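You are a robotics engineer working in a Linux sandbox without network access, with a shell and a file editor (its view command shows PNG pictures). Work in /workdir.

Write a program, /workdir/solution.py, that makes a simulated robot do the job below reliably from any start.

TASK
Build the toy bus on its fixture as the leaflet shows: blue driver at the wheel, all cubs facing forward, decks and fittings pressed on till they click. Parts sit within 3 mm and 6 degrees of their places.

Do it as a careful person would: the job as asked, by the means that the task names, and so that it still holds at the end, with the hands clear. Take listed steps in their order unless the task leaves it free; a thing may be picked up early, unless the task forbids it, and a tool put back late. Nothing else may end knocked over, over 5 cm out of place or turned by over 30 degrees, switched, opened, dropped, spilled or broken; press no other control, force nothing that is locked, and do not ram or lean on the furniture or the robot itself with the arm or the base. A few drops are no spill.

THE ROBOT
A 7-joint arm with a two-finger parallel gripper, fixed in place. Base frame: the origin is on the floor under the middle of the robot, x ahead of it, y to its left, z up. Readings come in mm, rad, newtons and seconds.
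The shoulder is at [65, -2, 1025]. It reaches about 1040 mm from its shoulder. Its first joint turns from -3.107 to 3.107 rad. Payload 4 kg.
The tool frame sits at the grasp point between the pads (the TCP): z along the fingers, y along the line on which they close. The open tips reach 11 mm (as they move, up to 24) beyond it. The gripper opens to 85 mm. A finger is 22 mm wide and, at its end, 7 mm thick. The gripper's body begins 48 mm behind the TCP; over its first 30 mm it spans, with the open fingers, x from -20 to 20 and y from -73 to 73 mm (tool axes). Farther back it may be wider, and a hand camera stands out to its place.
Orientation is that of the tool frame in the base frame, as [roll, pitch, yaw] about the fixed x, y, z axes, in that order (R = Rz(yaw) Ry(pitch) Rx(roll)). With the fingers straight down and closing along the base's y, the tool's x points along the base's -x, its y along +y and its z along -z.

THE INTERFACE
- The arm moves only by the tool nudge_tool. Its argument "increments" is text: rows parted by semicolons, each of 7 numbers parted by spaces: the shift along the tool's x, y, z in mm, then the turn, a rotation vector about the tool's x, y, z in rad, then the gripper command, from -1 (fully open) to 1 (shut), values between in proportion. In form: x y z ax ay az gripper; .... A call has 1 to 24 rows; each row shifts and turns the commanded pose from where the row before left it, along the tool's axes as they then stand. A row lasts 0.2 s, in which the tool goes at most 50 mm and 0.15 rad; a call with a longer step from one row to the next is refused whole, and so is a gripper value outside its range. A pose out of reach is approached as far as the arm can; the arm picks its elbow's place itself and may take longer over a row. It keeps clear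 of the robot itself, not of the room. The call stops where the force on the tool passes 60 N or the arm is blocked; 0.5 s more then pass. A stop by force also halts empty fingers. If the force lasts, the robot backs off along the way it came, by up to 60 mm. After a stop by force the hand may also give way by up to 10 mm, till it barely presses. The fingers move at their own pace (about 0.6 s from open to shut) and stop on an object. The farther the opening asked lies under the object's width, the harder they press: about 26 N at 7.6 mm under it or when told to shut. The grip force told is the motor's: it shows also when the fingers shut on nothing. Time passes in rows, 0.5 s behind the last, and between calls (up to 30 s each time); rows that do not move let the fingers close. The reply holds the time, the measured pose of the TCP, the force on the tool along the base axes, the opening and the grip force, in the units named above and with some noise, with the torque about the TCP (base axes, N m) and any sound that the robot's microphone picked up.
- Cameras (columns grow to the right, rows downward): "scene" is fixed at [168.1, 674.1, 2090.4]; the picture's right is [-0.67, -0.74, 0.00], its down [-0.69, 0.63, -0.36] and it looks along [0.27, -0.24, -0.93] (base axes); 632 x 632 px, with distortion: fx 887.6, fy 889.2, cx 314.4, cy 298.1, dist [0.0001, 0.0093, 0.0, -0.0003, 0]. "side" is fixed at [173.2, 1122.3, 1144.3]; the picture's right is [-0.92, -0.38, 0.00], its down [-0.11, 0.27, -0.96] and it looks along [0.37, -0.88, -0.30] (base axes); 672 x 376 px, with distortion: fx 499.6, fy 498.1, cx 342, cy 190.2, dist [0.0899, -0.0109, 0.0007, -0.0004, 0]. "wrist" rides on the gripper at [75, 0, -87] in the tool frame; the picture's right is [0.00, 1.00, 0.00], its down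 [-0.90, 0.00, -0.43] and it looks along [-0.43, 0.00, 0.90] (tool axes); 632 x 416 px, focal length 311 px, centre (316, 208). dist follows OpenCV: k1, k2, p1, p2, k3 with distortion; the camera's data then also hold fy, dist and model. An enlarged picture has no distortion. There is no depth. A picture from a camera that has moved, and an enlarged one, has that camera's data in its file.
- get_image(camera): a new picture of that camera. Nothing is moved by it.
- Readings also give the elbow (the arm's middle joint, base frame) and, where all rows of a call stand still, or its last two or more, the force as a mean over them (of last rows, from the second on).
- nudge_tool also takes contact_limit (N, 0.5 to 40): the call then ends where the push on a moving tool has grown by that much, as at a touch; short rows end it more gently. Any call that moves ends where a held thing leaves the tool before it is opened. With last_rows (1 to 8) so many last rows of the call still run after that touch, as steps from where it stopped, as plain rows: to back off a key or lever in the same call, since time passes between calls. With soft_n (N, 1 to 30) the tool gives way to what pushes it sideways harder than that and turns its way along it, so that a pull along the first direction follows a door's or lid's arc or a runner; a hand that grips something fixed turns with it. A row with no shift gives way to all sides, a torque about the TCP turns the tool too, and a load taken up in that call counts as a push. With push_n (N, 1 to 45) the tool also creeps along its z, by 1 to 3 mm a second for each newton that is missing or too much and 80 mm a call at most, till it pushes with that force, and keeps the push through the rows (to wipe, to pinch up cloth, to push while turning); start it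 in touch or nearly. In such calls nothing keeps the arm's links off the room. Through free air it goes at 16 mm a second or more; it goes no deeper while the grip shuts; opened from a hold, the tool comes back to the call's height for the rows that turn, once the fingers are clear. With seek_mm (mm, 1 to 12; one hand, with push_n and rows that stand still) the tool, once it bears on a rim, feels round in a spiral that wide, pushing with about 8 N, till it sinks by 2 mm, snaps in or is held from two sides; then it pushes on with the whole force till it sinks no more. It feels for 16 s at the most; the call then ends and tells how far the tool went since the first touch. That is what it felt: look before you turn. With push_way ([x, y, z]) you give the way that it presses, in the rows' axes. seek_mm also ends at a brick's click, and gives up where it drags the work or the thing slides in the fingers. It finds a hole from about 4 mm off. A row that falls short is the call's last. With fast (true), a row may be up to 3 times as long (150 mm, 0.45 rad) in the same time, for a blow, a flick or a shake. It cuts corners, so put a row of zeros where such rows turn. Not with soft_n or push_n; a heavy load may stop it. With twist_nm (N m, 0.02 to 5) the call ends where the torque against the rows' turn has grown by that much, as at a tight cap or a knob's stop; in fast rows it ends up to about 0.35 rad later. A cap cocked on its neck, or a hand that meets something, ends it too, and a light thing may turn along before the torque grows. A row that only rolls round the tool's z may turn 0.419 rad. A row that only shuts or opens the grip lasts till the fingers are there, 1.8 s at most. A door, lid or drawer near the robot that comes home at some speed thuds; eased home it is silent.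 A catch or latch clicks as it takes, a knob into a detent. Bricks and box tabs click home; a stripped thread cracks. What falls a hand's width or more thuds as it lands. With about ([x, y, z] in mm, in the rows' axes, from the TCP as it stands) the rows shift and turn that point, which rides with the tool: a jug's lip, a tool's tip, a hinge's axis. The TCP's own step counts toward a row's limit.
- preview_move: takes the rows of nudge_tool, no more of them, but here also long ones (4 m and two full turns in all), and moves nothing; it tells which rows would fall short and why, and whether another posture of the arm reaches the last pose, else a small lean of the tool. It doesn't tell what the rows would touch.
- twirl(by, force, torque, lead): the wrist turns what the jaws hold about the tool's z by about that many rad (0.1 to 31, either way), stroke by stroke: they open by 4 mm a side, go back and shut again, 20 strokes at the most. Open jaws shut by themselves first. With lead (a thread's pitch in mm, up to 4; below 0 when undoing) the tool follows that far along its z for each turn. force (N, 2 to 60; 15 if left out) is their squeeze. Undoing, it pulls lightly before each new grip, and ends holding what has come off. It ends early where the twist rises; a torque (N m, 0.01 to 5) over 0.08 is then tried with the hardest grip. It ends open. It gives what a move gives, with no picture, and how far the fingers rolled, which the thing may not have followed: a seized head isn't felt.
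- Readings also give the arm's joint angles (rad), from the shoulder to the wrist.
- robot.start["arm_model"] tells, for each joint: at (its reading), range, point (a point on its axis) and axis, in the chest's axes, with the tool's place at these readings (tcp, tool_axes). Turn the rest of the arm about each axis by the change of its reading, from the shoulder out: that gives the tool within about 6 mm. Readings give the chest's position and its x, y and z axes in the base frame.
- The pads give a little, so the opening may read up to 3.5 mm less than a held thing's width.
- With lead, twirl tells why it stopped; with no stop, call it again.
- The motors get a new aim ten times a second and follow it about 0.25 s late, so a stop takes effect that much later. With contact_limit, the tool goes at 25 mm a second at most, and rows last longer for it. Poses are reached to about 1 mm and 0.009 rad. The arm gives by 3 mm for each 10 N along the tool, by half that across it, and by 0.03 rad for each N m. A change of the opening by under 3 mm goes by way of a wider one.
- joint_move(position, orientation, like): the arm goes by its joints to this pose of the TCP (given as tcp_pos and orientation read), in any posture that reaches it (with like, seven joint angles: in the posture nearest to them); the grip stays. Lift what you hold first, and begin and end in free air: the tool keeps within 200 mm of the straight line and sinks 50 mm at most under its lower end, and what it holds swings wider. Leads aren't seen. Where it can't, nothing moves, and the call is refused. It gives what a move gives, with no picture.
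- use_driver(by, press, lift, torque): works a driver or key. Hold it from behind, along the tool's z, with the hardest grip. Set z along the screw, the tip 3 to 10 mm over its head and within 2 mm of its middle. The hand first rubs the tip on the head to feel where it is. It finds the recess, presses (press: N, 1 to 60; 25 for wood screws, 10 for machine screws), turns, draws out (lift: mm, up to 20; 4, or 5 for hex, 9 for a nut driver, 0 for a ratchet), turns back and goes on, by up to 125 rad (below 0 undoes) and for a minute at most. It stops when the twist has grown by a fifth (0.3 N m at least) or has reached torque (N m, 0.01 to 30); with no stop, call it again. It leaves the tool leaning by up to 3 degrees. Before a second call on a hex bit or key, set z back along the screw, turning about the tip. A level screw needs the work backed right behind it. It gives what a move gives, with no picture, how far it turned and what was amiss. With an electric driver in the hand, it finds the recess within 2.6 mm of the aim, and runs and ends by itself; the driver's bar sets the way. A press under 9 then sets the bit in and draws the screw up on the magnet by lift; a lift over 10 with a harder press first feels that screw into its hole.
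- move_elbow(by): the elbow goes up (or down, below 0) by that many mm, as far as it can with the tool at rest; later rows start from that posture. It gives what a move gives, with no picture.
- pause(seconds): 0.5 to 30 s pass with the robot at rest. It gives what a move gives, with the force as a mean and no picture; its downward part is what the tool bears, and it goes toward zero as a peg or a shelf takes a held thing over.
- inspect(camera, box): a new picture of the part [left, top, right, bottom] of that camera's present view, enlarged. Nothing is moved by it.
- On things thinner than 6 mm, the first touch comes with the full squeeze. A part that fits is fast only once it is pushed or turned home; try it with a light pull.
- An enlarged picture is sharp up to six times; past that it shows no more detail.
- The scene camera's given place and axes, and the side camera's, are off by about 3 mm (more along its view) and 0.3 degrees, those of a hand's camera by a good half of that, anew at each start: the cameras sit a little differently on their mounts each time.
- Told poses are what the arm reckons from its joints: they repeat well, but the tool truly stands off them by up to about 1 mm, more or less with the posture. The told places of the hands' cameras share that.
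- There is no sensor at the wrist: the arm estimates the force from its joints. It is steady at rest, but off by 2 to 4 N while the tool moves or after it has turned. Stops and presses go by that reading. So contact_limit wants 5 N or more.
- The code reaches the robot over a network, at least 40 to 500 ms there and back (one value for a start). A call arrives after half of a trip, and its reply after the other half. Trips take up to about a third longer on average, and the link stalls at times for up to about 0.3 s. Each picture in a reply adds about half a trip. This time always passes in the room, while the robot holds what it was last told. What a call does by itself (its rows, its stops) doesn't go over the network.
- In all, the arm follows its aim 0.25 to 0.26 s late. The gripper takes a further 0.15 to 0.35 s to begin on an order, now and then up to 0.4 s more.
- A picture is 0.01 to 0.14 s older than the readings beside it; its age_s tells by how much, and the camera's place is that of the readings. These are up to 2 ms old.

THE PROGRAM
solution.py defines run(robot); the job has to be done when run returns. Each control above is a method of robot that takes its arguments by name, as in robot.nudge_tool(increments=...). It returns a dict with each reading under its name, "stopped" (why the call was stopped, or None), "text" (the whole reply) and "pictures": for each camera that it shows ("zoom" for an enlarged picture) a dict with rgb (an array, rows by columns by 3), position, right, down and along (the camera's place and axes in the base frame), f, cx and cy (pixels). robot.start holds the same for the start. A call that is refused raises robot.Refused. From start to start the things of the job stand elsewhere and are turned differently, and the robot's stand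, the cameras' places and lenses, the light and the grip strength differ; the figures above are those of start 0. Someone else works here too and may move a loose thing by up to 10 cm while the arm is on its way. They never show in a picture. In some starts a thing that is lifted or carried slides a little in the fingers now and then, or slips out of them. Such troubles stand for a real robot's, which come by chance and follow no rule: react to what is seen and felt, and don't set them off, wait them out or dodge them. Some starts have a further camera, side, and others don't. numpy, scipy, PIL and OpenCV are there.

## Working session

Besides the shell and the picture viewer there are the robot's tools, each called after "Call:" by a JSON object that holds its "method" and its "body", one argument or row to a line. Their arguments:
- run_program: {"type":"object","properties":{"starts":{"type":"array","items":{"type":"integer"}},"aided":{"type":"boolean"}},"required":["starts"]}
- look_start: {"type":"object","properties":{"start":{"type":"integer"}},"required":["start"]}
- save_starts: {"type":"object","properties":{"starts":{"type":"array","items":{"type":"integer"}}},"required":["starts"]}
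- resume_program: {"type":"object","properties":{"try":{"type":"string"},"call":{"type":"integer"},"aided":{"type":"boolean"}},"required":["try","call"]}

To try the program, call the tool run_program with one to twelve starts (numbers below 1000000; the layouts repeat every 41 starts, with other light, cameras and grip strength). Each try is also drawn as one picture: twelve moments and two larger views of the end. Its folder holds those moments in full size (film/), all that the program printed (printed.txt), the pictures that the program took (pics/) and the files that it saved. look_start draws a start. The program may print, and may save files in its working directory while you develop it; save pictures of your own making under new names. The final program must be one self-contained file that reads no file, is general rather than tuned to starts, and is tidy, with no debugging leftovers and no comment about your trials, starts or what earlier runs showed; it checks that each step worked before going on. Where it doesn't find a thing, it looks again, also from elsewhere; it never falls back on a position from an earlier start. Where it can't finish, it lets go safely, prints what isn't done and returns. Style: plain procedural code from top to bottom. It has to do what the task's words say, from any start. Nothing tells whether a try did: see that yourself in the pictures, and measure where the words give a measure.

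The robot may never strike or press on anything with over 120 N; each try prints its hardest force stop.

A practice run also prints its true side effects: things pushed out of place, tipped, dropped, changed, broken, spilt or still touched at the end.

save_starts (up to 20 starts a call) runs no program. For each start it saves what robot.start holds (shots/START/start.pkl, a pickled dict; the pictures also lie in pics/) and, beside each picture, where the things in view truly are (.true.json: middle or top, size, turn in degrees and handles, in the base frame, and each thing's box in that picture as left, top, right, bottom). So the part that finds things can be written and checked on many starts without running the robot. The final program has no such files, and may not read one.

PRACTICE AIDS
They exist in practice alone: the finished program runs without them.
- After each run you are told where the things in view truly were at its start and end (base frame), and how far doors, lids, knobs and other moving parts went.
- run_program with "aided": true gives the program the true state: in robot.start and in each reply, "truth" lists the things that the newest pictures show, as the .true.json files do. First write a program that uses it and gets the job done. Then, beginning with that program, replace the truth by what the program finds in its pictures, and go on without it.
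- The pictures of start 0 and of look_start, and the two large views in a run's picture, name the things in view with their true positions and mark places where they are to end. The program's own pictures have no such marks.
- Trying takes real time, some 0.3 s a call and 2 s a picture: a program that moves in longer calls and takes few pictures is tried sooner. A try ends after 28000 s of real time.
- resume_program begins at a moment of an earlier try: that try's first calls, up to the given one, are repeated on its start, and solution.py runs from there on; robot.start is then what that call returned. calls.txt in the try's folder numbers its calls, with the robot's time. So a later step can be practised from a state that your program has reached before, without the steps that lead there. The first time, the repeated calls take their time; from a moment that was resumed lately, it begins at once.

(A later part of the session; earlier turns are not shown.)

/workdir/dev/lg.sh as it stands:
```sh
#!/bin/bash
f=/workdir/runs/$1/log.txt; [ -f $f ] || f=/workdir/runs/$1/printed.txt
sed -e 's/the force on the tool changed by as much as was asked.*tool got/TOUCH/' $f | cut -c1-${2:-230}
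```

Call:
{"method": "run_program", "body": {
  "starts": [1,2,6,8,9,12,13,14,15,16,18,19]
}}

```text
start 1: the program ran to its end; ended at 582 s after 301 calls; force stops 0; side effects: none; picture: runs/014_start1/film.png
truly, at the start (base frame, mm): bus chassis middle [334.0, 550.0, 750.0], turned 27.0 degrees; ballast weight middle [327.0, 144.0, 746.0], turned -53.0 degrees; wheel set middle [415.0, 36.0, 763.0], turned -90.0 degrees; wheel set middle [415.0, -26.0, 763.0], turned -90.0 degrees; windscreen middle [547.0, 592.0, 755.0], turned -57.0 degrees; blue driver cub middle [580.0, 329.0, 761.0], turned -105.0 degrees; green passenger cub middle [613.0, 246.0, 761.0], turned -13.0 degrees; green passenger cub middle [641.0, 148.0, 761.0], turned -35.0 degrees; orange passenger cub middle [580.0, 168.0, 761.0], turned -166.0 degrees; orange passenger cub middle [541.0, 46.0, 761.0], turned 163.0 degrees; orange passenger cub middle [595.0, -25.0, 761.0], turned 180.0 degrees; lower deck middle [468.0, 458.0, 759.0], turned -93.0 degrees; steering wheel middle [327.0, 328.0, 748.0], turned -62.0 degrees; deck pillar middle [358.0, 199.0, 765.0], turned -114.0 degrees; deck pillar middle [632.0, -110.0, 765.0], turned 166.0 degrees; deck pillar middle [489.0, -67.0, 765.0], turned 24.0 degrees
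truly, at the end (base frame, mm): bus chassis middle [500.0, 240.0, 766.0], turned -90.0 degrees; ballast weight middle [440.0, 207.0, 751.0], turned -150.0 degrees; wheel set middle [415.0, 36.0, 763.0], turned -90.0 degrees; wheel set middle [415.0, -26.0, 763.0], turned -90.0 degrees; windscreen middle [547.0, 592.0, 755.0], turned -57.0 degrees; blue driver cub middle [580.0, 329.0, 761.0], turned -105.0 degrees; green passenger cub middle [613.0, 246.0, 761.0], turned -13.0 degrees; green passenger cub middle [641.0, 148.0, 761.0], turned -35.0 degrees; orange passenger cub middle [580.0, 168.0, 761.0], turned -166.0 degrees; orange passenger cub middle [541.0, 46.0, 761.0], turned 163.0 degrees; orange passenger cub middle [595.0, -25.0, 761.0], turned 180.0 degrees; lower deck middle [468.0, 458.0, 759.0], turned -93.0 degrees; steering wheel middle [327.0, 328.0, 748.0], turned -62.0 degrees; deck pillar middle [358.0, 199.0, 765.0], turned -114.0 degrees; deck pillar middle [632.0, -110.0, 765.0], turned 166.0 degrees; deck pillar middle [489.0, -67.0, 765.0], turned 24.0 degrees
[79] Setback: the arm didn't get there: stopped in row 10: the held thing left the tool; the commanded pose is now the measured one
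[92] STOCK call 81 - 92 lacking {} gone [] new ['ballast [465, 198, 890] 0.53']
[105] Setback: the ballast has been moved
[130] STOCK call 106 - 130 lacking {} gone [] new ['ballast [465, 198, 890] 0.49']
[144] Setback: the ballast has been moved
[169] STOCK call 145 - 169 lacking {} gone [] new ['ballast [465, 198, 890] 0.49']
[188] Setback: the ballast offers no grip
[214] STOCK call 189 - 214 lacking {} gone [] new ['ballast [465, 198, 890] 0.49']
[227] Setback: the ballast has been moved
[252] STOCK call 228 - 252 lacking {} gone [] new ['ballast [465, 198, 890] 0.49']
[258] Setback: the ballast isn't where it was
[284] STOCK call 259 - 284 lacking {} gone [] new ['ballast [465, 198, 890] 0.49']
[298] Setback: the ballast has been moved
[301] Not done: ballast, wheel set, wheel set, lower deck, steering wheel, cub, cub, cub, bonnet, flower, pillar, pillar, pillar, pillar, upper deck, windscreen, cub, cub, cub
[301] END pics 163 t=582 cpu 167

start 2: the program ran to its end; ended at 1881 s after 980 calls; force stops 0; side effects: none; picture: runs/014_start2/film.png
truly, at the start (base frame, mm): bus chassis middle [464.0, 397.0, 750.0], turned -91.0 degrees; ballast weight middle [382.0, 355.0, 746.0], turned -22.0 degrees; wheel set middle [465.0, -64.0, 763.0], turned -90.0 degrees; wheel set middle [465.0, -126.0, 763.0], turned -90.0 degrees; windscreen middle [592.0, 267.0, 755.0], turned -32.0 degrees; blue driver cub middle [701.0, 222.0, 761.0], turned -44.0 degrees; green passenger cub middle [673.0, 161.0, 761.0], turned -142.0 degrees; green passenger cub middle [646.0, 69.0, 761.0], turned 156.0 degrees; orange passenger cub middle [730.0, 57.0, 761.0], turned 72.0 degrees; orange passenger cub middle [670.0, -117.0, 761.0], turned -67.0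 degrees; orange passenger cub middle [706.0, -39.0, 761.0], turned 6.0 degrees; lower deck middle [538.0, 412.0, 759.0], turned -91.0 degrees; steering wheel middle [411.0, 168.0, 748.0], turned -50.0 degrees; deck pillar middle [501.0, -258.0, 765.0], turned -168.0 degrees; deck pillar middle [665.0, -63.0, 765.0], turned 66.0 degrees; deck pillar middle [475.0, 86.0, 765.0], turned 73.0 degrees
truly, at the end (base frame, mm): bus chassis middle [550.0, 140.0, 766.0], turned -90.0 degrees; ballast weight middle [550.0, 140.0, 770.0], turned -90.0 degrees; wheel set middle [550.0, 192.0, 771.0], turned 90.0 degrees; wheel set middle [551.0, 88.0, 771.0], turned 90.0 degrees; windscreen middle [550.0, 110.0, 859.0], turned 90.0 degrees; blue driver cub middle [550.0, 122.0, 803.0], turned 1.0 degrees; green passenger cub middle [550.0, 192.0, 803.0], turned 0.0 degrees; green passenger cub middle [551.0, 157.0, 803.0], turned 0.0 degrees; orange passenger cub middle [551.0, 162.0, 861.0], turned 1.0 degrees; orange passenger cub middle [550.0, 195.0, 861.0], turned 0.0 degrees; orange passenger cub middle [551.0, 128.0, 861.0], turned -1.0 degrees; lower deck middle [550.0, 140.0, 783.0], turned -90.0 degrees; steering wheel middle [550.0, 99.0, 802.0], turned -90.0 degrees; deck pillar middle [569.0, 96.0, 819.0], turned -111.0 degrees; deck pillar middle [569.0, 216.0, 819.0], turned 98.0 degrees; deck pillar middle [531.0, 216.0, 819.0], turned 56.0 degrees
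[256] Setback: the arm didn't get there: stopped in row 12: the held thing left the tool; the commanded pose is now the measured one
[269] STOCK call 258 - 269 lacking {} gone [] new ['cub [615, 87, 751] 0.82 LEAN 87']
[307] Setback: the arm didn't get there: stopped in row 7: the held thing left the tool; the commanded pose is now the measured one
[320] STOCK call 309 - 320 lacking {} gone [] new ['cub [593, -129, 751] 0.68 LEAN 86']
[367] Setback: the cub has been moved
[379] STOCK call 368 - 379 lacking {} gone [] new ['cub [655, 233, 751] 0.61 LEAN 86']
[490] Setback: the cub doesn't sit right
[980] The bus is built.
[980] END pics 277 t=1881 cpu 327

start 6: the program ran to its end; ended at 1447 s after 714 calls; force stops 0; side effects: none; picture: runs/014_start6/film.png
truly, at the start (base frame, mm): bus chassis middle [441.0, 459.0, 750.0], turned 5.0 degrees; ballast weight middle [684.0, 396.0, 746.0], turned 77.0 degrees; wheel set middle [515.0, 36.0, 763.0], turned -90.0 degrees; wheel set middle [515.0, -26.0, 763.0], turned -90.0 degrees; windscreen middle [780.0, 310.0, 755.0], turned 156.0 degrees; blue driver cub middle [705.0, 332.0, 761.0], turned 77.0 degrees; green passenger cub middle [681.0, 171.0, 761.0], turned -75.0 degrees; green passenger cub middle [748.0, 157.0, 761.0], turned -62.0 degrees; orange passenger cub middle [707.0, 46.0, 761.0], turned 22.0 degrees; orange passenger cub middle [675.0, -1.0, 761.0], turned -176.0 degrees; orange passenger cub middle [768.0, 1.0, 761.0], turned -66.0 degrees; lower deck middle [584.0, 513.0, 759.0], turned -91.0 degrees; steering wheel middle [452.0, 281.0, 748.0], turned -165.0 degrees; deck pillar middle [716.0, -17.0, 765.0], turned -57.0 degrees; deck pillar middle [678.0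, 126.0, 765.0], turned -82.0 degrees; deck pillar middle [710.0, 287.0, 765.0], turned 90.0 degrees
truly, at the end (base frame, mm): bus chassis middle [600.0, 240.0, 766.0], turned -90.0 degrees; ballast weight middle [600.0, 240.0, 770.0], turned 90.0 degrees; wheel set middle [599.0, 292.0, 771.0], turned -90.0 degrees; wheel set middle [599.0, 188.0, 771.0], turned 90.0 degrees; windscreen middle [600.0, 209.0, 859.0], turned -90.0 degrees; blue driver cub middle [600.0, 221.0, 803.0], turned 0.0 degrees; green passenger cub middle [599.0, 291.0, 803.0], turned 0.0 degrees; green passenger cub middle [600.0, 257.0, 803.0], turned 1.0 degrees; orange passenger cub middle [600.0, 294.0, 861.0], turned 0.0 degrees; orange passenger cub middle [599.0, 261.0, 861.0], turned 0.0 degrees; orange passenger cub middle [600.0, 228.0, 861.0], turned 1.0 degrees; lower deck middle [600.0, 240.0, 783.0], turned -90.0 degrees; steering wheel middle [600.0, 199.0, 802.0], turned 150.0 degrees; deck pillar middle [581.0, 196.0, 819.0], turned -94.0 degrees; deck pillar middle [619.0, 316.0, 819.0], turned -52.0 degrees; deck pillar middle [581.0, 316.0, 819.0], turned 153.0 degrees
[714] The bus is built.
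[714] END pics 193 t=1447 cpu 132

start 8: the program ran to its end; ended at 1588 s after 785 calls; force stops 0; side effects: none; picture: runs/014_start8/film.png
truly, at the start (base frame, mm): bus chassis middle [447.0, 438.0, 750.0], turned 103.0 degrees; ballast weight middle [704.0, 289.0, 746.0], turned -63.0 degrees; wheel set middle [465.0, 36.0, 763.0], turned -90.0 degrees; wheel set middle [465.0, -26.0, 763.0], turned -90.0 degrees; windscreen middle [370.0, 345.0, 755.0], turned -8.0 degrees; blue driver cub middle [624.0, 286.0, 761.0], turned 169.0 degrees; green passenger cub middle [695.0, 200.0, 761.0], turned -82.0 degrees; green passenger cub middle [690.0, 122.0, 761.0], turned 136.0 degrees; orange passenger cub middle [506.0, 104.0, 761.0], turned 142.0 degrees; orange passenger cub middle [682.0, 54.0, 761.0], turned -50.0 degrees; orange passenger cub middle [713.0, -60.0, 761.0], turned 25.0 degrees; lower deck middle [577.0, 462.0, 759.0], turned -100.0 degrees; steering wheel middle [467.0, 172.0, 748.0], turned 15.0 degrees; deck pillar middle [398.0, 230.0, 765.0], turned -136.0 degrees; deck pillar middle [517.0, -103.0, 765.0], turned 9.0 degrees; deck pillar middle [546.0, 46.0, 765.0], turned 143.0 degrees
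truly, at the end (base frame, mm): bus chassis middle [550.0, 240.0, 766.0], turned -90.0 degrees; ballast weight middle [550.0, 240.0, 770.0], turned -90.0 degrees; wheel set middle [551.0, 291.0, 771.0], turned -90.0 degrees; wheel set middle [550.0, 188.0, 771.0], turned 90.0 degrees; windscreen middle [550.0, 208.0, 859.0], turned 90.0 degrees; blue driver cub middle [551.0, 221.0, 803.0], turned 0.0 degrees; green passenger cub middle [550.0, 291.0, 803.0], turned 0.0 degrees; green passenger cub middle [551.0, 256.0, 803.0], turned 0.0 degrees; orange passenger cub middle [551.0, 294.0, 861.0], turned 0.0 degrees; orange passenger cub middle [550.0, 261.0, 861.0], turned 1.0 degrees; orange passenger cub middle [550.0, 228.0, 861.0], turned -1.0 degrees; lower deck middle [550.0, 240.0, 783.0], turned -90.0 degrees; steering wheel middle [550.0, 199.0, 802.0], turned 31.0 degrees; deck pillar middle [531.0, 316.0, 819.0], turned -129.0 degrees; deck pillar middle [569.0, 196.0, 819.0], turned 63.0 degrees; deck pillar middle [569.0, 316.0, 819.0], turned 175.0 degrees
[589] Setback: the arm didn't get there: stopped in row 1: the held thing left the tool; the commanded pose is now the measured one
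[604] STOCK call 591 - 604 lacking {} gone [] new ['upper deck [608, 496, 757] 0.57 LEAN 180']
[785] The bus is built.
[785] END pics 220 t=1587 cpu 204

start 9: the program ran to its end; ended at 1497 s after 756 calls; force stops 0; side effects: none; picture: runs/014_start9/film.png
truly, at the start (base frame, mm): bus chassis middle [309.0, 326.0, 750.0], turned -109.0 degrees; ballast weight middle [600.0, 437.0, 746.0], turned 174.0 degrees; wheel set middle [415.0, 136.0, 763.0], turned -90.0 degrees; wheel set middle [415.0, 74.0, 763.0], turned -90.0 degrees; windscreen middle [426.0, 530.0, 755.0], turned 68.0 degrees; blue driver cub middle [660.0, 476.0, 761.0], turned 62.0 degrees; green passenger cub middle [638.0, 331.0, 761.0], turned 166.0 degrees; green passenger cub middle [592.0, 250.0, 761.0], turned 72.0 degrees; orange passenger cub middle [596.0, 161.0, 761.0], turned -100.0 degrees; orange passenger cub middle [545.0, 82.0, 761.0], turned 88.0 degrees; orange passenger cub middle [675.0, 28.0, 761.0], turned -72.0 degrees; lower deck middle [498.0, 594.0, 759.0], turned -96.0 degrees; steering wheel middle [432.0, 373.0, 748.0], turned -86.0 degrees; deck pillar middle [695.0, 128.0, 765.0], turned 113.0 degrees; deck pillar middle [399.0, 243.0, 765.0], turned 40.0 degrees; deck pillar middle [347.0, -11.0, 765.0], turned 147.0 degrees
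truly, at the end (base frame, mm): bus chassis middle [500.0, 340.0, 766.0], turned -90.0 degrees; ballast weight middle [500.0, 340.0, 770.0], turned -89.0 degrees; wheel set middle [500.0, 392.0, 771.0], turned -90.0 degrees; wheel set middle [501.0, 288.0, 771.0], turned -90.0 degrees; windscreen middle [500.0, 309.0, 859.0], turned 90.0 degrees; blue driver cub middle [501.0, 321.0, 803.0], turned -1.0 degrees; green passenger cub middle [500.0, 356.0, 803.0], turned -2.0 degrees; green passenger cub middle [501.0, 391.0, 803.0], turned 0.0 degrees; orange passenger cub middle [500.0, 394.0, 861.0], turned 0.0 degrees; orange passenger cub middle [501.0, 361.0, 861.0], turned -1.0 degrees; orange passenger cub middle [500.0, 329.0, 861.0], turned -1.0 degrees; lower deck middle [500.0, 340.0, 783.0], turned -90.0 degrees; steering wheel middle [500.0, 299.0, 802.0], turned -90.0 degrees; deck pillar middle [520.0, 416.0, 819.0], turned 155.0 degrees; deck pillar middle [482.0, 416.0, 819.0], turned 100.0 degrees; deck pillar middle [519.0, 296.0, 819.0], turned 176.0 degrees
[633] Setback: the cub has been moved
[645] STOCK call 634 - 645 lacking {} gone [] new ['cub [580, 116, 740] 0.82']
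[756] The bus is built.
[756] END pics 207 t=1496 cpu 136

start 12: the program ran to its end; ended at 1635 s after 873 calls; force stops 0; side effects: none; picture: runs/014_start12/film.png
truly, at the start (base frame, mm): bus chassis middle [427.0, 541.0, 750.0], turned 76.0 degrees; ballast weight middle [452.0, 301.0, 746.0], turned -52.0 degrees; wheel set middle [515.0, 86.0, 763.0], turned -90.0 degrees; wheel set middle [515.0, 24.0, 763.0], turned -90.0 degrees; windscreen middle [656.0, 559.0, 755.0], turned 166.0 degrees; blue driver cub middle [694.0, 287.0, 761.0], turned 64.0 degrees; green passenger cub middle [738.0, 378.0, 761.0], turned -45.0 degrees; green passenger cub middle [745.0, 208.0, 761.0], turned -150.0 degrees; orange passenger cub middle [692.0, 214.0, 761.0], turned 26.0 degrees; orange passenger cub middle [701.0, 99.0, 761.0], turned 29.0 degrees; orange passenger cub middle [782.0, -36.0, 761.0], turned -105.0 degrees; lower deck middle [587.0, 557.0, 759.0], turned 84.0 degrees; steering wheel middle [509.0, 340.0, 748.0], turned 91.0 degrees; deck pillar middle [728.0, 39.0, 765.0], turned 81.0 degrees; deck pillar middle [632.0, -47.0, 765.0], turned 108.0 degrees; deck pillar middle [651.0, 135.0, 765.0], turned 74.0 degrees
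truly, at the end (base frame, mm): bus chassis middle [601.0, 290.0, 766.0], turned -90.0 degrees; ballast weight middle [601.0, 290.0, 770.0], turned -89.0 degrees; wheel set middle [601.0, 343.0, 771.0], turned -90.0 degrees; wheel set middle [601.0, 239.0, 771.0], turned -90.0 degrees; windscreen middle [683.0, 556.0, 744.0], turned -20.0 degrees; blue driver cub middle [601.0, 272.0, 803.0], turned 1.0 degrees; green passenger cub middle [601.0, 342.0, 803.0], turned -1.0 degrees; green passenger cub middle [601.0, 307.0, 803.0], turned 0.0 degrees; orange passenger cub middle [692.0, 214.0, 761.0], turned 26.0 degrees; orange passenger cub middle [701.0, 99.0, 761.0], turned 29.0 degrees; orange passenger cub middle [782.0, -36.0, 761.0], turned -105.0 degrees; lower deck middle [601.0, 290.0, 783.0], turned -90.0 degrees; steering wheel middle [601.0, 249.0, 802.0], turned 31.0 degrees; deck pillar middle [619.0, 366.0, 819.0], turned 101.0 degrees; deck pillar middle [582.0, 246.0, 819.0], turned 101.0 degrees; deck pillar middle [581.0, 366.0, 819.0], turned -178.0 degrees
[40] Setback: the chassis has been moved
[53] STOCK call 41 - 53 lacking {} gone [] new ['chassis [507, 514, 740] 0.82']
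[75] Setback: the arm didn't get there: stopped in row 7: the held thing left the tool; the commanded pose is now the measured one
[89] STOCK call 77 - 89 lacking {} gone [] new ['chassis [504, 511, 740] 0.56']
[365] Setback: the cub doesn't sit right
[651] Setback: the arm didn't get there: None
[666] Setback: the arm didn't get there: stopped in row 22: the held thing left the tool; the commanded pose is now the measured one
[709] STOCK call 668 - 709 lacking {'windscreen': 1} gone ['windscreen'] new ['upper deck [672, 565, 740] 0.61']
[793] Setback: the windscreen or the fixture isn't to be found
[806] STOCK call 794 - 806 lacking {} gone [] new ['windscreen [667, 562, 746] 0.38 LEAN 96']
[812] Setback: the windscreen offers no grip
[826] STOCK call 813 - 826 lacking {} gone [] new ['windscreen [667, 562, 746] 0.38 LEAN 96']
[831] Setback: the windscreen offers no grip
[845] STOCK call 832 - 845 lacking {} gone [] new ['windscreen [667, 562, 746] 0.38 LEAN 96']
[850] Setback: the windscreen offers no grip
[863] STOCK call 851 - 863 lacking {} gone [] new ['windscreen [667, 562, 746] 0.38 LEAN 96']
[868] Setback: the windscreen offers no grip
[873] Not done: windscreen, cub, cub, cub
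[873] END pics 290 t=1635 cpu 263

start 13: the program ran to its end; ended at 1372 s after 719 calls; force stops 0; side effects: none; picture: runs/014_start13/film.png
truly, at the start (base frame, mm): bus chassis middle [406.0, 661.0, 750.0], turned 128.0 degrees; ballast weight middle [667.0, 474.0, 746.0], turned 154.0 degrees; wheel set middle [465.0, 136.0, 763.0], turned -90.0 degrees; wheel set middle [465.0, 74.0, 763.0], turned -90.0 degrees; windscreen middle [369.0, 512.0, 755.0], turned -50.0 degrees; blue driver cub middle [702.0, 413.0, 761.0], turned 69.0 degrees; green passenger cub middle [636.0, 382.0, 761.0], turned -174.0 degrees; green passenger cub middle [713.0, 261.0, 761.0], turned -9.0 degrees; orange passenger cub middle [648.0, 188.0, 761.0], turned 156.0 degrees; orange passenger cub middle [710.0, 146.0, 761.0], turned 10.0 degrees; orange passenger cub middle [740.0, 60.0, 761.0], turned -16.0 degrees; lower deck middle [557.0, 560.0, 759.0], turned -97.0 degrees; steering wheel middle [402.0, 340.0, 748.0], turned -125.0 degrees; deck pillar middle [622.0, 331.0, 765.0], turned 104.0 degrees; deck pillar middle [604.0, 125.0, 765.0], turned 145.0 degrees; deck pillar middle [565.0, 9.0, 765.0], turned 99.0 degrees
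truly, at the end (base frame, mm): bus chassis middle [550.0, 340.0, 766.0], turned -90.0 degrees; ballast weight middle [551.0, 340.0, 770.0], turned -90.0 degrees; wheel set middle [550.0, 392.0, 771.0], turned -90.0 degrees; wheel set middle [550.0, 288.0, 771.0], turned -90.0 degrees; windscreen middle [550.0, 309.0, 859.0], turned -90.0 degrees; blue driver cub middle [551.0, 321.0, 803.0], turned -1.0 degrees; green passenger cub middle [550.0, 391.0, 803.0], turned 1.0 degrees; green passenger cub middle [551.0, 357.0, 803.0], turned 0.0 degrees; orange passenger cub middle [550.0, 394.0, 861.0], turned 3.0 degrees; orange passenger cub middle [551.0, 361.0, 861.0], turned 0.0 degrees; orange passenger cub middle [550.0, 329.0, 861.0], turned 0.0 degrees; lower deck middle [550.0, 340.0, 783.0], turned -90.0 degrees; steering wheel middle [550.0, 299.0, 802.0], turned 150.0 degrees; deck pillar middle [531.0, 416.0, 819.0], turned 101.0 degrees; deck pillar middle [531.0, 296.0, 819.0], turned -125.0 degrees; deck pillar middle [569.0, 296.0, 819.0], turned 133.0 degrees
[719] The bus is built.
[719] END pics 193 t=1372 cpu 134

start 14: the program ran to its end; ended at 2189 s after 968 calls; force stops 0; side effects: none; picture: runs/014_start14/film.png
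truly, at the start (base frame, mm): bus chassis middle [480.0, 188.0, 750.0], turned 91.0 degrees; ballast weight middle [769.0, 279.0, 746.0], turned 65.0 degrees; wheel set middle [565.0, -14.0, 763.0], turned -90.0 degrees; wheel set middle [565.0, -76.0, 763.0], turned -90.0 degrees; windscreen middle [681.0, 360.0, 755.0], turned 35.0 degrees; blue driver cub middle [733.0, 208.0, 761.0], turned 137.0 degrees; green passenger cub middle [818.0, 245.0, 761.0], turned 81.0 degrees; green passenger cub middle [717.0, 152.0, 761.0], turned -118.0 degrees; orange passenger cub middle [718.0, 3.0, 761.0], turned -38.0 degrees; orange passenger cub middle [776.0, 75.0, 761.0], turned -10.0 degrees; orange passenger cub middle [820.0, 51.0, 761.0], turned -72.0 degrees; lower deck middle [605.0, 455.0, 759.0], turned -22.0 degrees; steering wheel middle [556.0, 150.0, 748.0], turned -93.0 degrees; deck pillar middle [757.0, -112.0, 765.0], turned 33.0 degrees; deck pillar middle [566.0, 99.0, 765.0], turned -149.0 degrees; deck pillar middle [615.0, 69.0, 765.0], turned 85.0 degrees
truly, at the end (base frame, mm): bus chassis middle [650.0, 190.0, 766.0], turned -90.0 degrees; ballast weight middle [651.0, 190.0, 770.0], turned -90.0 degrees; wheel set middle [651.0, 241.0, 771.0], turned 90.0 degrees; wheel set middle [651.0, 137.0, 771.0], turned 90.0 degrees; windscreen middle [650.0, 159.0, 859.0], turned 89.0 degrees; blue driver cub middle [650.0, 171.0, 803.0], turned 1.0 degrees; green passenger cub middle [650.0, 206.0, 803.0], turned 0.0 degrees; green passenger cub middle [650.0, 241.0, 803.0], turned 1.0 degrees; orange passenger cub middle [651.0, 244.0, 861.0], turned 0.0 degrees; orange passenger cub middle [728.0, 42.0, 761.0], turned -93.0 degrees; orange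 passenger cub middle [650.0, 211.0, 861.0], turned 1.0 degrees; lower deck middle [650.0, 190.0, 783.0], turned -90.0 degrees; steering wheel middle [650.0, 149.0, 802.0], turned 151.0 degrees; deck pillar middle [631.0, 146.0, 819.0], turned 24.0 degrees; deck pillar middle [631.0, 266.0, 819.0], turned -178.0 degrees; deck pillar middle [669.0, 266.0, 819.0], turned 104.0 degrees
[671] Setback: the cub isn't where it was
[714] STOCK call 672 - 714 lacking {'cub': 1} gone [] new []
[776] Setback: the cub or the fixture isn't to be found
[788] STOCK call 777 - 788 lacking {} gone [] new ['cub [639, 205, 882] 0.50']
[794] Setback: the cub isn't where it was
[808] STOCK call 795 - 808 lacking {} gone [] new ['cub [639, 205, 882] 0.49']
[814] Setback: the cub isn't where it was
[827] STOCK call 815 - 827 lacking {} gone [] new ['cub [639, 205, 882] 0.52']
[833] Setback: the cub isn't where it was
[877] STOCK call 834 - 877 lacking {'cub': 1} gone [] new []
[877] Setback: the cub or the fixture isn't to be found
[920] STOCK call 878 - 920 lacking {'cub': 1} gone [] new []
[920] Setback: the cub or the fixture isn't to be found
[964] STOCK call 921 - 964 lacking {'cub': 1} gone [] new []
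[964] Setback: the cub or the fixture isn't to be found
[968] Not done: cub
[968] END pics 341 t=2188 cpu 583

start 15: the program ran to its end; ended at 1824 s after 864 calls; force stops 0; side effects: none; picture: runs/014_start15/film.png
truly, at the start (base frame, mm): bus chassis middle [416.0, 598.0, 750.0], turned -49.0 degrees; ballast weight middle [624.0, 317.0, 746.0], turned -57.0 degrees; wheel set middle [465.0, 86.0, 763.0], turned -90.0 degrees; wheel set middle [465.0, 24.0, 763.0], turned -90.0 degrees; windscreen middle [624.0, 435.0, 755.0], turned 83.0 degrees; blue driver cub middle [709.0, 424.0, 761.0], turned 53.0 degrees; green passenger cub middle [655.0, 399.0, 761.0], turned 14.0 degrees; green passenger cub middle [622.0, 247.0, 761.0], turned 116.0 degrees; orange passenger cub middle [613.0, 194.0, 761.0], turned -58.0 degrees; orange passenger cub middle [518.0, 164.0, 761.0], turned 52.0 degrees; orange passenger cub middle [698.0, 121.0, 761.0], turned -59.0 degrees; lower deck middle [541.0, 525.0, 759.0], turned -88.0 degrees; steering wheel middle [476.0, 369.0, 748.0], turned 23.0 degrees; deck pillar middle [696.0, 359.0, 765.0], turned -17.0 degrees; deck pillar middle [413.0, 186.0, 765.0], turned -16.0 degrees; deck pillar middle [609.0, 79.0, 765.0], turned -80.0 degrees
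truly, at the end (base frame, mm): bus chassis middle [551.0, 290.0, 766.0], turned -90.0 degrees; ballast weight middle [551.0, 291.0, 770.0], turned -90.0 degrees; wheel set middle [550.0, 343.0, 771.0], turned -90.0 degrees; wheel set middle [551.0, 238.0, 771.0], turned -90.0 degrees; windscreen middle [551.0, 259.0, 859.0], turned 90.0 degrees; blue driver cub middle [551.0, 272.0, 803.0], turned 0.0 degrees; green passenger cub middle [551.0, 307.0, 803.0], turned 1.0 degrees; green passenger cub middle [550.0, 342.0, 803.0], turned 0.0 degrees; orange passenger cub middle [551.0, 279.0, 861.0], turned 0.0 degrees; orange passenger cub middle [550.0, 345.0, 861.0], turned 0.0 degrees; orange passenger cub middle [551.0, 312.0, 861.0], turned 0.0 degrees; lower deck middle [551.0, 290.0, 783.0], turned -90.0 degrees; steering wheel middle [551.0, 249.0, 802.0], turned 30.0 degrees; deck pillar middle [569.0, 366.0, 819.0], turned -19.0 degrees; deck pillar middle [532.0, 246.0, 819.0], turned -43.0 degrees; deck pillar middle [570.0, 246.0, 819.0], turned -74.0 degrees
[561] Setback: the arm didn't get there: stopped in row 9: the held thing left the tool; the commanded pose is now the measured one
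[574] STOCK call 563 - 574 lacking {} gone [] new ['pillar [602, 127, 741] 0.78']
[763] Setback: the cub isn't where it was
[776] STOCK call 764 - 776 lacking {} gone [] new ['cub [537, 311, 880] 0.49']
[782] Setback: the cub isn't where it was
[795] STOCK call 783 - 795 lacking {} gone [] new ['cub [680, 107, 752] 0.48 LEAN 90']
[864] The bus is built.
[864] END pics 251 t=1824 cpu 303

start 16: the program ran to its end; ended at 1819 s after 930 calls; force stops 0; side effects: none; picture: runs/014_start16/film.png
truly, at the start (base frame, mm): bus chassis middle [495.0, 559.0, 750.0], turned 137.0 degrees; ballast weight middle [560.0, 172.0, 746.0], turned 72.0 degrees; wheel set middle [565.0, 36.0, 763.0], turned -90.0 degrees; wheel set middle [565.0, -26.0, 763.0], turned -90.0 degrees; windscreen middle [462.0, 267.0, 755.0], turned -75.0 degrees; blue driver cub middle [800.0, 249.0, 761.0], turned -108.0 degrees; green passenger cub middle [714.0, 244.0, 761.0], turned 18.0 degrees; green passenger cub middle [755.0, 152.0, 761.0], turned -147.0 degrees; orange passenger cub middle [624.0, 113.0, 761.0], turned -34.0 degrees; orange passenger cub middle [725.0, -3.0, 761.0], turned -109.0 degrees; orange passenger cub middle [883.0, -49.0, 761.0], turned 95.0 degrees; lower deck middle [643.0, 554.0, 759.0], turned 104.0 degrees; steering wheel middle [540.0, 251.0, 748.0], turned 179.0 degrees; deck pillar middle [761.0, -103.0, 765.0], turned -173.0 degrees; deck pillar middle [806.0, -88.0, 765.0], turned -101.0 degrees; deck pillar middle [725.0, 85.0, 765.0], turned 52.0 degrees
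truly, at the end (base frame, mm): bus chassis middle [650.0, 240.0, 766.0], turned -90.0 degrees; ballast weight middle [651.0, 241.0, 770.0], turned 90.0 degrees; wheel set middle [650.0, 292.0, 771.0], turned -90.0 degrees; wheel set middle [651.0, 188.0, 771.0], turned 90.0 degrees; windscreen middle [650.0, 210.0, 859.0], turned -90.0 degrees; blue driver cub middle [651.0, 222.0, 803.0], turned -1.0 degrees; green passenger cub middle [651.0, 257.0, 803.0], turned -1.0 degrees; green passenger cub middle [650.0, 292.0, 803.0], turned 0.0 degrees; orange passenger cub middle [651.0, 295.0, 861.0], turned 0.0 degrees; orange passenger cub middle [651.0, 262.0, 861.0], turned 0.0 degrees; orange passenger cub middle [651.0, 228.0, 861.0], turned -1.0 degrees; lower deck middle [650.0, 240.0, 783.0], turned -90.0 degrees; steering wheel middle [650.0, 199.0, 802.0], turned 150.0 degrees; deck pillar middle [670.0, 316.0, 819.0], turned -133.0 degrees; deck pillar middle [631.0, 196.0, 819.0], turned -135.0 degrees; deck pillar middle [632.0, 316.0, 819.0], turned 19.0 degrees
[219] Setback: the lower deck has been moved
[232] STOCK call 220 - 232 lacking {} gone [] new ['lower deck [414, 453, 780] 0.76 LEAN 180']
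[380] Setback: the cub doesn't sit right
[689] Setback: the arm didn't get there: stopped in row 9: the held thing left the tool; the commanded pose is now the measured one
[702] STOCK call 691 - 702 lacking {} gone [] new ['upper deck [781, 464, 757] 0.57 LEAN 180']
[930] The bus is built.
[930] END pics 259 t=1819 cpu 238

start 18: the program ran to its end; ended at 1573 s after 773 calls; force stops 0; side effects: none; picture: runs/014_start18/film.png
truly, at the start (base frame, mm): bus chassis middle [408.0, 478.0, 750.0], turned 133.0 degrees; ballast weight middle [419.0, 143.0, 746.0], turned -17.0 degrees; wheel set middle [465.0, -14.0, 763.0], turned -90.0 degrees; wheel set middle [465.0, -76.0, 763.0], turned -90.0 degrees; windscreen middle [623.0, 120.0, 755.0], turned 115.0 degrees; blue driver cub middle [700.0, 290.0, 761.0], turned 74.0 degrees; green passenger cub middle [702.0, 134.0, 761.0], turned -61.0 degrees; green passenger cub middle [509.0, 56.0, 761.0], turned -25.0 degrees; orange passenger cub middle [484.0, 123.0, 761.0], turned -18.0 degrees; orange passenger cub middle [587.0, 41.0, 761.0], turned -33.0 degrees; orange passenger cub middle [618.0, -106.0, 761.0], turned 38.0 degrees; lower deck middle [561.0, 444.0, 759.0], turned -92.0 degrees; steering wheel middle [477.0, 253.0, 748.0], turned 173.0 degrees; deck pillar middle [610.0, 283.0, 765.0], turned -136.0 degrees; deck pillar middle [337.0, -135.0, 765.0], turned -23.0 degrees; deck pillar middle [341.0, 61.0, 765.0], turned 27.0 degrees
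truly, at the end (base frame, mm): bus chassis middle [551.0, 190.0, 766.0], turned -90.0 degrees; ballast weight middle [551.0, 191.0, 770.0], turned 90.0 degrees; wheel set middle [550.0, 242.0, 771.0], turned 90.0 degrees; wheel set middle [551.0, 138.0, 771.0], turned 90.0 degrees; windscreen middle [551.0, 160.0, 859.0], turned -90.0 degrees; blue driver cub middle [550.0, 171.0, 803.0], turned 0.0 degrees; green passenger cub middle [551.0, 207.0, 803.0], turned 0.0 degrees; green passenger cub middle [550.0, 242.0, 803.0], turned 1.0 degrees; orange passenger cub middle [551.0, 212.0, 861.0], turned 0.0 degrees; orange passenger cub middle [551.0, 245.0, 861.0], turned 1.0 degrees; orange passenger cub middle [550.0, 179.0, 861.0], turned 0.0 degrees; lower deck middle [551.0, 190.0, 783.0], turned -90.0 degrees; steering wheel middle [551.0, 149.0, 802.0], turned 149.0 degrees; deck pillar middle [531.0, 266.0, 819.0], turned 161.0 degrees; deck pillar middle [570.0, 146.0, 819.0], turned 34.0 degrees; deck pillar middle [532.0, 146.0, 819.0], turned 26.0 degrees
[350] Setback: the arm didn't get there: stopped in row 1: the held thing left the tool; the commanded pose is now the measured one
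[363] STOCK call 352 - 363 lacking {} gone [] new ['bonnet [424, 241, 740] 0.51']
[773] The bus is built.
[773] END pics 215 t=1573 cpu 218

start 19: the program ran to its end; ended at 1287 s after 721 calls; force stops 0; side effects: none; picture: runs/014_start19/film.png
truly, at the start (base frame, mm): bus chassis middle [383.0, 328.0, 750.0], turned 5.0 degrees; ballast weight middle [302.0, 229.0, 746.0], turned 147.0 degrees; wheel set middle [415.0, -64.0, 763.0], turned -90.0 degrees; wheel set middle [415.0, -126.0, 763.0], turned -90.0 degrees; windscreen middle [632.0, 156.0, 755.0], turned 172.0 degrees; blue driver cub middle [595.0, 221.0, 761.0], turned 56.0 degrees; green passenger cub middle [577.0, 120.0, 761.0], turned 77.0 degrees; green passenger cub middle [531.0, 17.0, 761.0], turned -65.0 degrees; orange passenger cub middle [626.0, 13.0, 761.0], turned -94.0 degrees; orange passenger cub middle [579.0, 22.0, 761.0], turned -117.0 degrees; orange passenger cub middle [486.0, -199.0, 761.0], turned 73.0 degrees; lower deck middle [517.0, 384.0, 759.0], turned -92.0 degrees; steering wheel middle [430.0, 234.0, 748.0], turned 97.0 degrees; deck pillar middle [378.0, 190.0, 765.0], turned -79.0 degrees; deck pillar middle [476.0, 2.0, 765.0], turned 96.0 degrees; deck pillar middle [336.0, -91.0, 765.0], turned -136.0 degrees
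truly, at the end (base frame, mm): bus chassis middle [501.0, 140.0, 766.0], turned -90.0 degrees; ballast weight middle [501.0, 141.0, 770.0], turned 90.0 degrees; wheel set middle [501.0, 193.0, 771.0], turned 90.0 degrees; wheel set middle [502.0, 89.0, 771.0], turned 90.0 degrees; windscreen middle [501.0, 109.0, 859.0], turned -90.0 degrees; blue driver cub middle [501.0, 122.0, 803.0], turned 1.0 degrees; green passenger cub middle [501.0, 191.0, 803.0], turned 0.0 degrees; green passenger cub middle [501.0, 157.0, 803.0], turned 0.0 degrees; orange passenger cub middle [501.0, 162.0, 861.0], turned 0.0 degrees; orange passenger cub middle [501.0, 195.0, 861.0], turned -3.0 degrees; orange passenger cub middle [500.0, 129.0, 861.0], turned 1.0 degrees; lower deck middle [501.0, 140.0, 783.0], turned -90.0 degrees; steering wheel middle [501.0, 99.0, 802.0], turned 150.0 degrees; deck pillar middle [481.0, 216.0, 819.0], turned -142.0 degrees; deck pillar middle [482.0, 96.0, 819.0], turned 39.0 degrees; deck pillar middle [520.0, 96.0, 819.0], turned -105.0 degrees
[721] The bus is built.
[721] END pics 195 t=1286 cpu 166
```

```bash
cd /workdir; dev/lg.sh 014_start1 | head -60; ls runs/014_start1 runs/014_start1/pics | head -80
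```

```text
STOCK call 1 - 13 lacking {} gone [] new ['bonnet [316, 256, 740] 0.49', 'pillar [574, 221, 740] 0.49', 'pillar [371, 200, 740] 0.41']
STEP 0 ('chassis', None, 'fixture', (0, 0, 16)) call 13 t=9 cpu 14
    [15] move_elbow out of reach, approached as far as the arm can: row 1 tcp [ 293.1 -332.3 1034.1] w 50.0 [-0.32  0.31  0.87  1.63 -0.25  1.32  0.27]
    [18] move_elbow out of reach, approached as far as the arm can: row 1 tcp [513.3 241.1 888.6] w 50.0 [ 0.57  0.63  0.14  1.5  -0.09  1.02 -2.27]
    [23] move_elbow out of reach, approached as far as the arm can: row 1 tcp [513.2 241.2 890.9] w 50.0 [ 0.43  0.63 -0.08  1.5   0.06  1.02  0.75]
mount [-0.88 -0.39 -1.75  0.02  0.1  -0.09] table 740.65 fixture [500.39 240.5  740.65] -89.86
    [27] move_elbow out of reach, approached as far as the arm can: row 1 tcp [513.5 240.8 890.7] w 50.0 [ 0.26  0.66 -0.37  1.49  0.26  1.04  2.17]
    [30] move_elbow out of reach, approached as far as the arm can: row 1 tcp [333.9 552.  853.5] w 50.0 [ 0.95  0.92 -0.36  1.08  0.3   1.18  2.18]
  fit[33] look_over chassis a=0.67 d= [ 0.03 -0.56  0.45 -0.    0.   -0.11]
  pick chassis [333.76 551.21 740.7 ] yaw 27.2 lean 0 tilt 0 w 52.0 64.0 room 6.0 to [500.39 240.5  756.65] lean 0 
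    [34] move_elbow out of reach, approached as far as the arm can: row 1 tcp [334.1 552.  853.9] w 50.4 [ 1.21  0.9   0.22  1.09 -0.18  1.17 -0.67]
    [39] move_elbow out of reach, approached as far as the arm can: row 1 tcp [ 292.6 -331.7 1033.2] w 64.0 [-0.88  0.25  0.11  1.61 -0.03  1.28  0.03]
  fit[42] reach_for chassis a=0.68 d= [ 0.15 -0.39  0.   -0.    0.   -0.01]
  fit[46] in_hand chassis a=0.56 d= [-0.19  0.16  0.26 -0.    0.14  0.  ]
  held w=52.0 f=39.5
  fit[49] in_hand chassis a=0.54 d= [-0.16  0.04  0.25 -0.   -0.53  0.  ]
    [53]  stopped in row 16: TOUCH tcp [500.6 240.8 779.1] w 52.0 
  pressed 9: off [ 0.22 -0.13  0.55] F [ 0.8 -2.   0.2]
  fit[60] check_fit chassis a=0.61 d= [-0.19  0.2   0.88  0.35 -0.23 -0.36]
STEP 1 ('ballast', None, 'chassis', (0, 0, 8)) call 60 t=119 cpu 19
    [61] move_elbow out of reach, approached as far as the arm can: row 1 tcp [500.2 240.5 869.1] w 58.0 [ 0.41  0.64 -0.14  1.57  0.11  0.94  0.71]
  fit[66] look_over ballast a=0.78 d= [ 0.57  0.49  0.12 -0.    0.    0.1 ]
  pick ballast [327.33 144.9  740.57] yaw 127.6 lean 0 tilt 0 w 39.8 51.8 room 6.0 to [500.24 240.76 764.65] lean 0 
    [67] move_elbow out of reach, approached as far as the arm can: row 1 tcp [326.6 144.8 829. ] w 58.0 [ 0.96  0.41  0.6   2.29 -0.46  0.55 -1.84]
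    [71] move_elbow out of reach, approached as far as the arm can: row 1 tcp [ 292.9 -331.4 1034.8] w 52.0 [-0.81  0.25  0.2   1.61 -0.05  1.29  0.05]
  fit[73] reach_for ballast a=0.75 d= [-0.07 -0.38  0.   -0.    0.   -0.11]
  fit[77] in_hand ballast a=0.94 d= [-0.96  0.07  1.43  0.   -1.22 -0.  ]
  held w=40.0 f=39.8
    [79]  stopped in row 10: the held thing left the tool; the commanded pose is now the measured one tcp [500.3 241.2 825.2] w 26.0 [ 0.4   0.71 -0.15  1.61  0.13  0.83 -0.61]
!! Setback: the arm didn't get there: stopped in row 10: the held thing left the tool; the commanded pose is now the measured one
RECOVER call 80 holding False 26.0
!! STOCK call 81 - 92 lacking {} gone [] new ['ballast [465, 198, 890] 0.53']
    [95] move_elbow out of reach, approached as far as the arm can: row 1 tcp [465.9 198.6 978. ] w 60.0 [ 0.29  0.41 -0.24  1.58  0.1   1.16  0.7 ]
  fit[98] look_over ballast a=0.04 d= [ 3.82 -2.   -0.01 -0.   -0.    6.2 ]
  fit[98] FREE look_over ballast a=0.34 d= [14.71 19.6  -2.26 -7.64  6.5  59.29]
     lean 10 bottom 144.0
  SHIFT ballast [479.43 216.63 888.08] yaw 91.0 lean 10 tilt 9 w 39.8 51.8 room 6.0 to [388.97 269.08 740.65] lean 0 
    [99] move_elbow out of reach, approached as far as the arm can: row 1 tcp [465.8 198.3 978.1] w 60.0 [ 0.78  0.42  0.47  1.59 -0.2   1.19 -2.15]
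    [103] move_elbow out of reach, approached as far as the arm can: row 1 tcp [ 292.9 -331.4 1033.9] w 52.0 [-0.54  0.26  0.55  1.63 -0.14  1.29  0.15]
  fit[105] reach_for ballast a=0.06 d= [ 3.53  1.06  0.    0.   -0.    0.02]
!! Setback: the ballast has been moved
    [118] move_elbow out of reach, approached as far as the arm can: row 1 tcp [ 292.5 -332.  1035.2] w 52.0 [-0.55  0.26  0.55  1.62 -0.14  1.3   0.16]
!! STOCK call 106 - 130 lacking {} gone [] new ['ballast [465, 198, 890] 0.49']
    [131] move_elbow out of reach, approached as far as the arm can: row 1 tcp [  -5.7  390.4 1035.7] w 52.0 [ 1.26  0.28 -0.62  1.62  0.17  1.29 -0.17]
  fit[136] look_over ballast a=0.08 d= [-1.28  5.72  0.01  0.    0.    3.04]
  fit[136] FREE look_over ballast a=0.37 d= [23.28  7.54 -4.91  0.49  1.69 58.51]
     lean 2 bottom 144.4
  SHIFT ballast [488.01 205.63 885.34] yaw 90.0 lean 2 tilt 0 w 39.8 51.8 room 6.0 to [388.97 269.08 740.65] lean 0 
    [137] move_elbow out of reach, approached as far as the arm can: row 1 tcp [465.1 198.2 979.1] w 52.0 [ 0.15  0.44 -0.44  1.57  0.2   1.18  2.18]
    [142] move_elbow out of reach, approached as far as the arm can: row 1 tcp [ 293.5 -331.5 1034. ] w 52.0 [-0.51  0.27  0.59  1.62 -0.15  1.3   0.17]
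  fit[144] reach_for ballast a=0.05 d= [ 3.62  4.09 -0.    0.   -0.   -0.01]
!! Setback: the ballast has been moved
    [157] move_elbow out of reach, approached as far as the arm can: row 1 tcp [ 292.5 -331.7 1033.8] w 52.0 [-0.53  0.27  0.56  1.62 -0.14  1.3   0.16]
!! STOCK call 145 - 169 lacking {} gone [] new ['ballast [465, 198, 890] 0.49']
    [170] move_elbow out of reach, approached as far as the arm can: row 1 tcp [  -4.9  388.3 1034.8] w 52.0 [ 1.26  0.28 -0.62  1.62  0.17  1.29 -0.16]
  fit[175] look_over ballast a=0.05 d= [ 3.62 -4.18 -0.    0.   -0.   -2.88]
  fit[175] FREE look_over ballast a=0.39 d= [  14.05   11.73 -123.9    38.38   77.06   42.52]
     lean 84 bottom 17.9
 check_bus call 175
    [176] move_elbow out of reach, approached as far as the arm can: row 1 tcp [465.5 197.  978.1] w 52.0 [ 0.78  0.42  0.48  1.59 -0.21  1.18 -2.15]
runs/014_start1:
calls.txt
dbg.pkl
film
film.png
log.txt
pics
printed.txt
solution.py

runs/014_start1/pics:
000_scene.json
000_scene.png
000_side.json
000_side.png
000_wrist.json
000_wrist.png
005_scene.json
005_scene.png
006_zoom.json
006_zoom.png
007_zoom.json
007_zoom.png
008_zoom.json
008_zoom.png
009_zoom.json
009_zoom.png
010_zoom.json
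010_zoom.png
011_zoom.json
011_zoom.png
012_zoom.json
012_zoom.png
013_zoom.json
013_zoom.png
014_zoom.json
014_zoom.png
020_zoom.json
020_zoom.png
024_zoom.json
024_zoom.png
026_zoom.json
026_zoom.png
030_zoom.json
030_zoom.png
031_zoom.json
031_zoom.png
035_zoom.json
035_zoom.png
040_zoom.json
040_zoom.png
045_scene.json
045_scene.png
051_zoom.json
051_zoom.png
056_zoom.json
056_zoom.png
060_zoom.json
060_zoom.png
070_zoom.json
070_zoom.png
074_zoom.json
074_zoom.png
077_zoom.json
077_zoom.png
081_zoom.json
081_zoom.png
085_scene.json
085_scene.png
090_zoom.json
090_zoom.png
094_zoom.json
094_zoom.png
101_scene.json
101_scene.png
102_zoom.json
102_zoom.png
103_zoom.json
103_zoom.png
104_zoom.json
```

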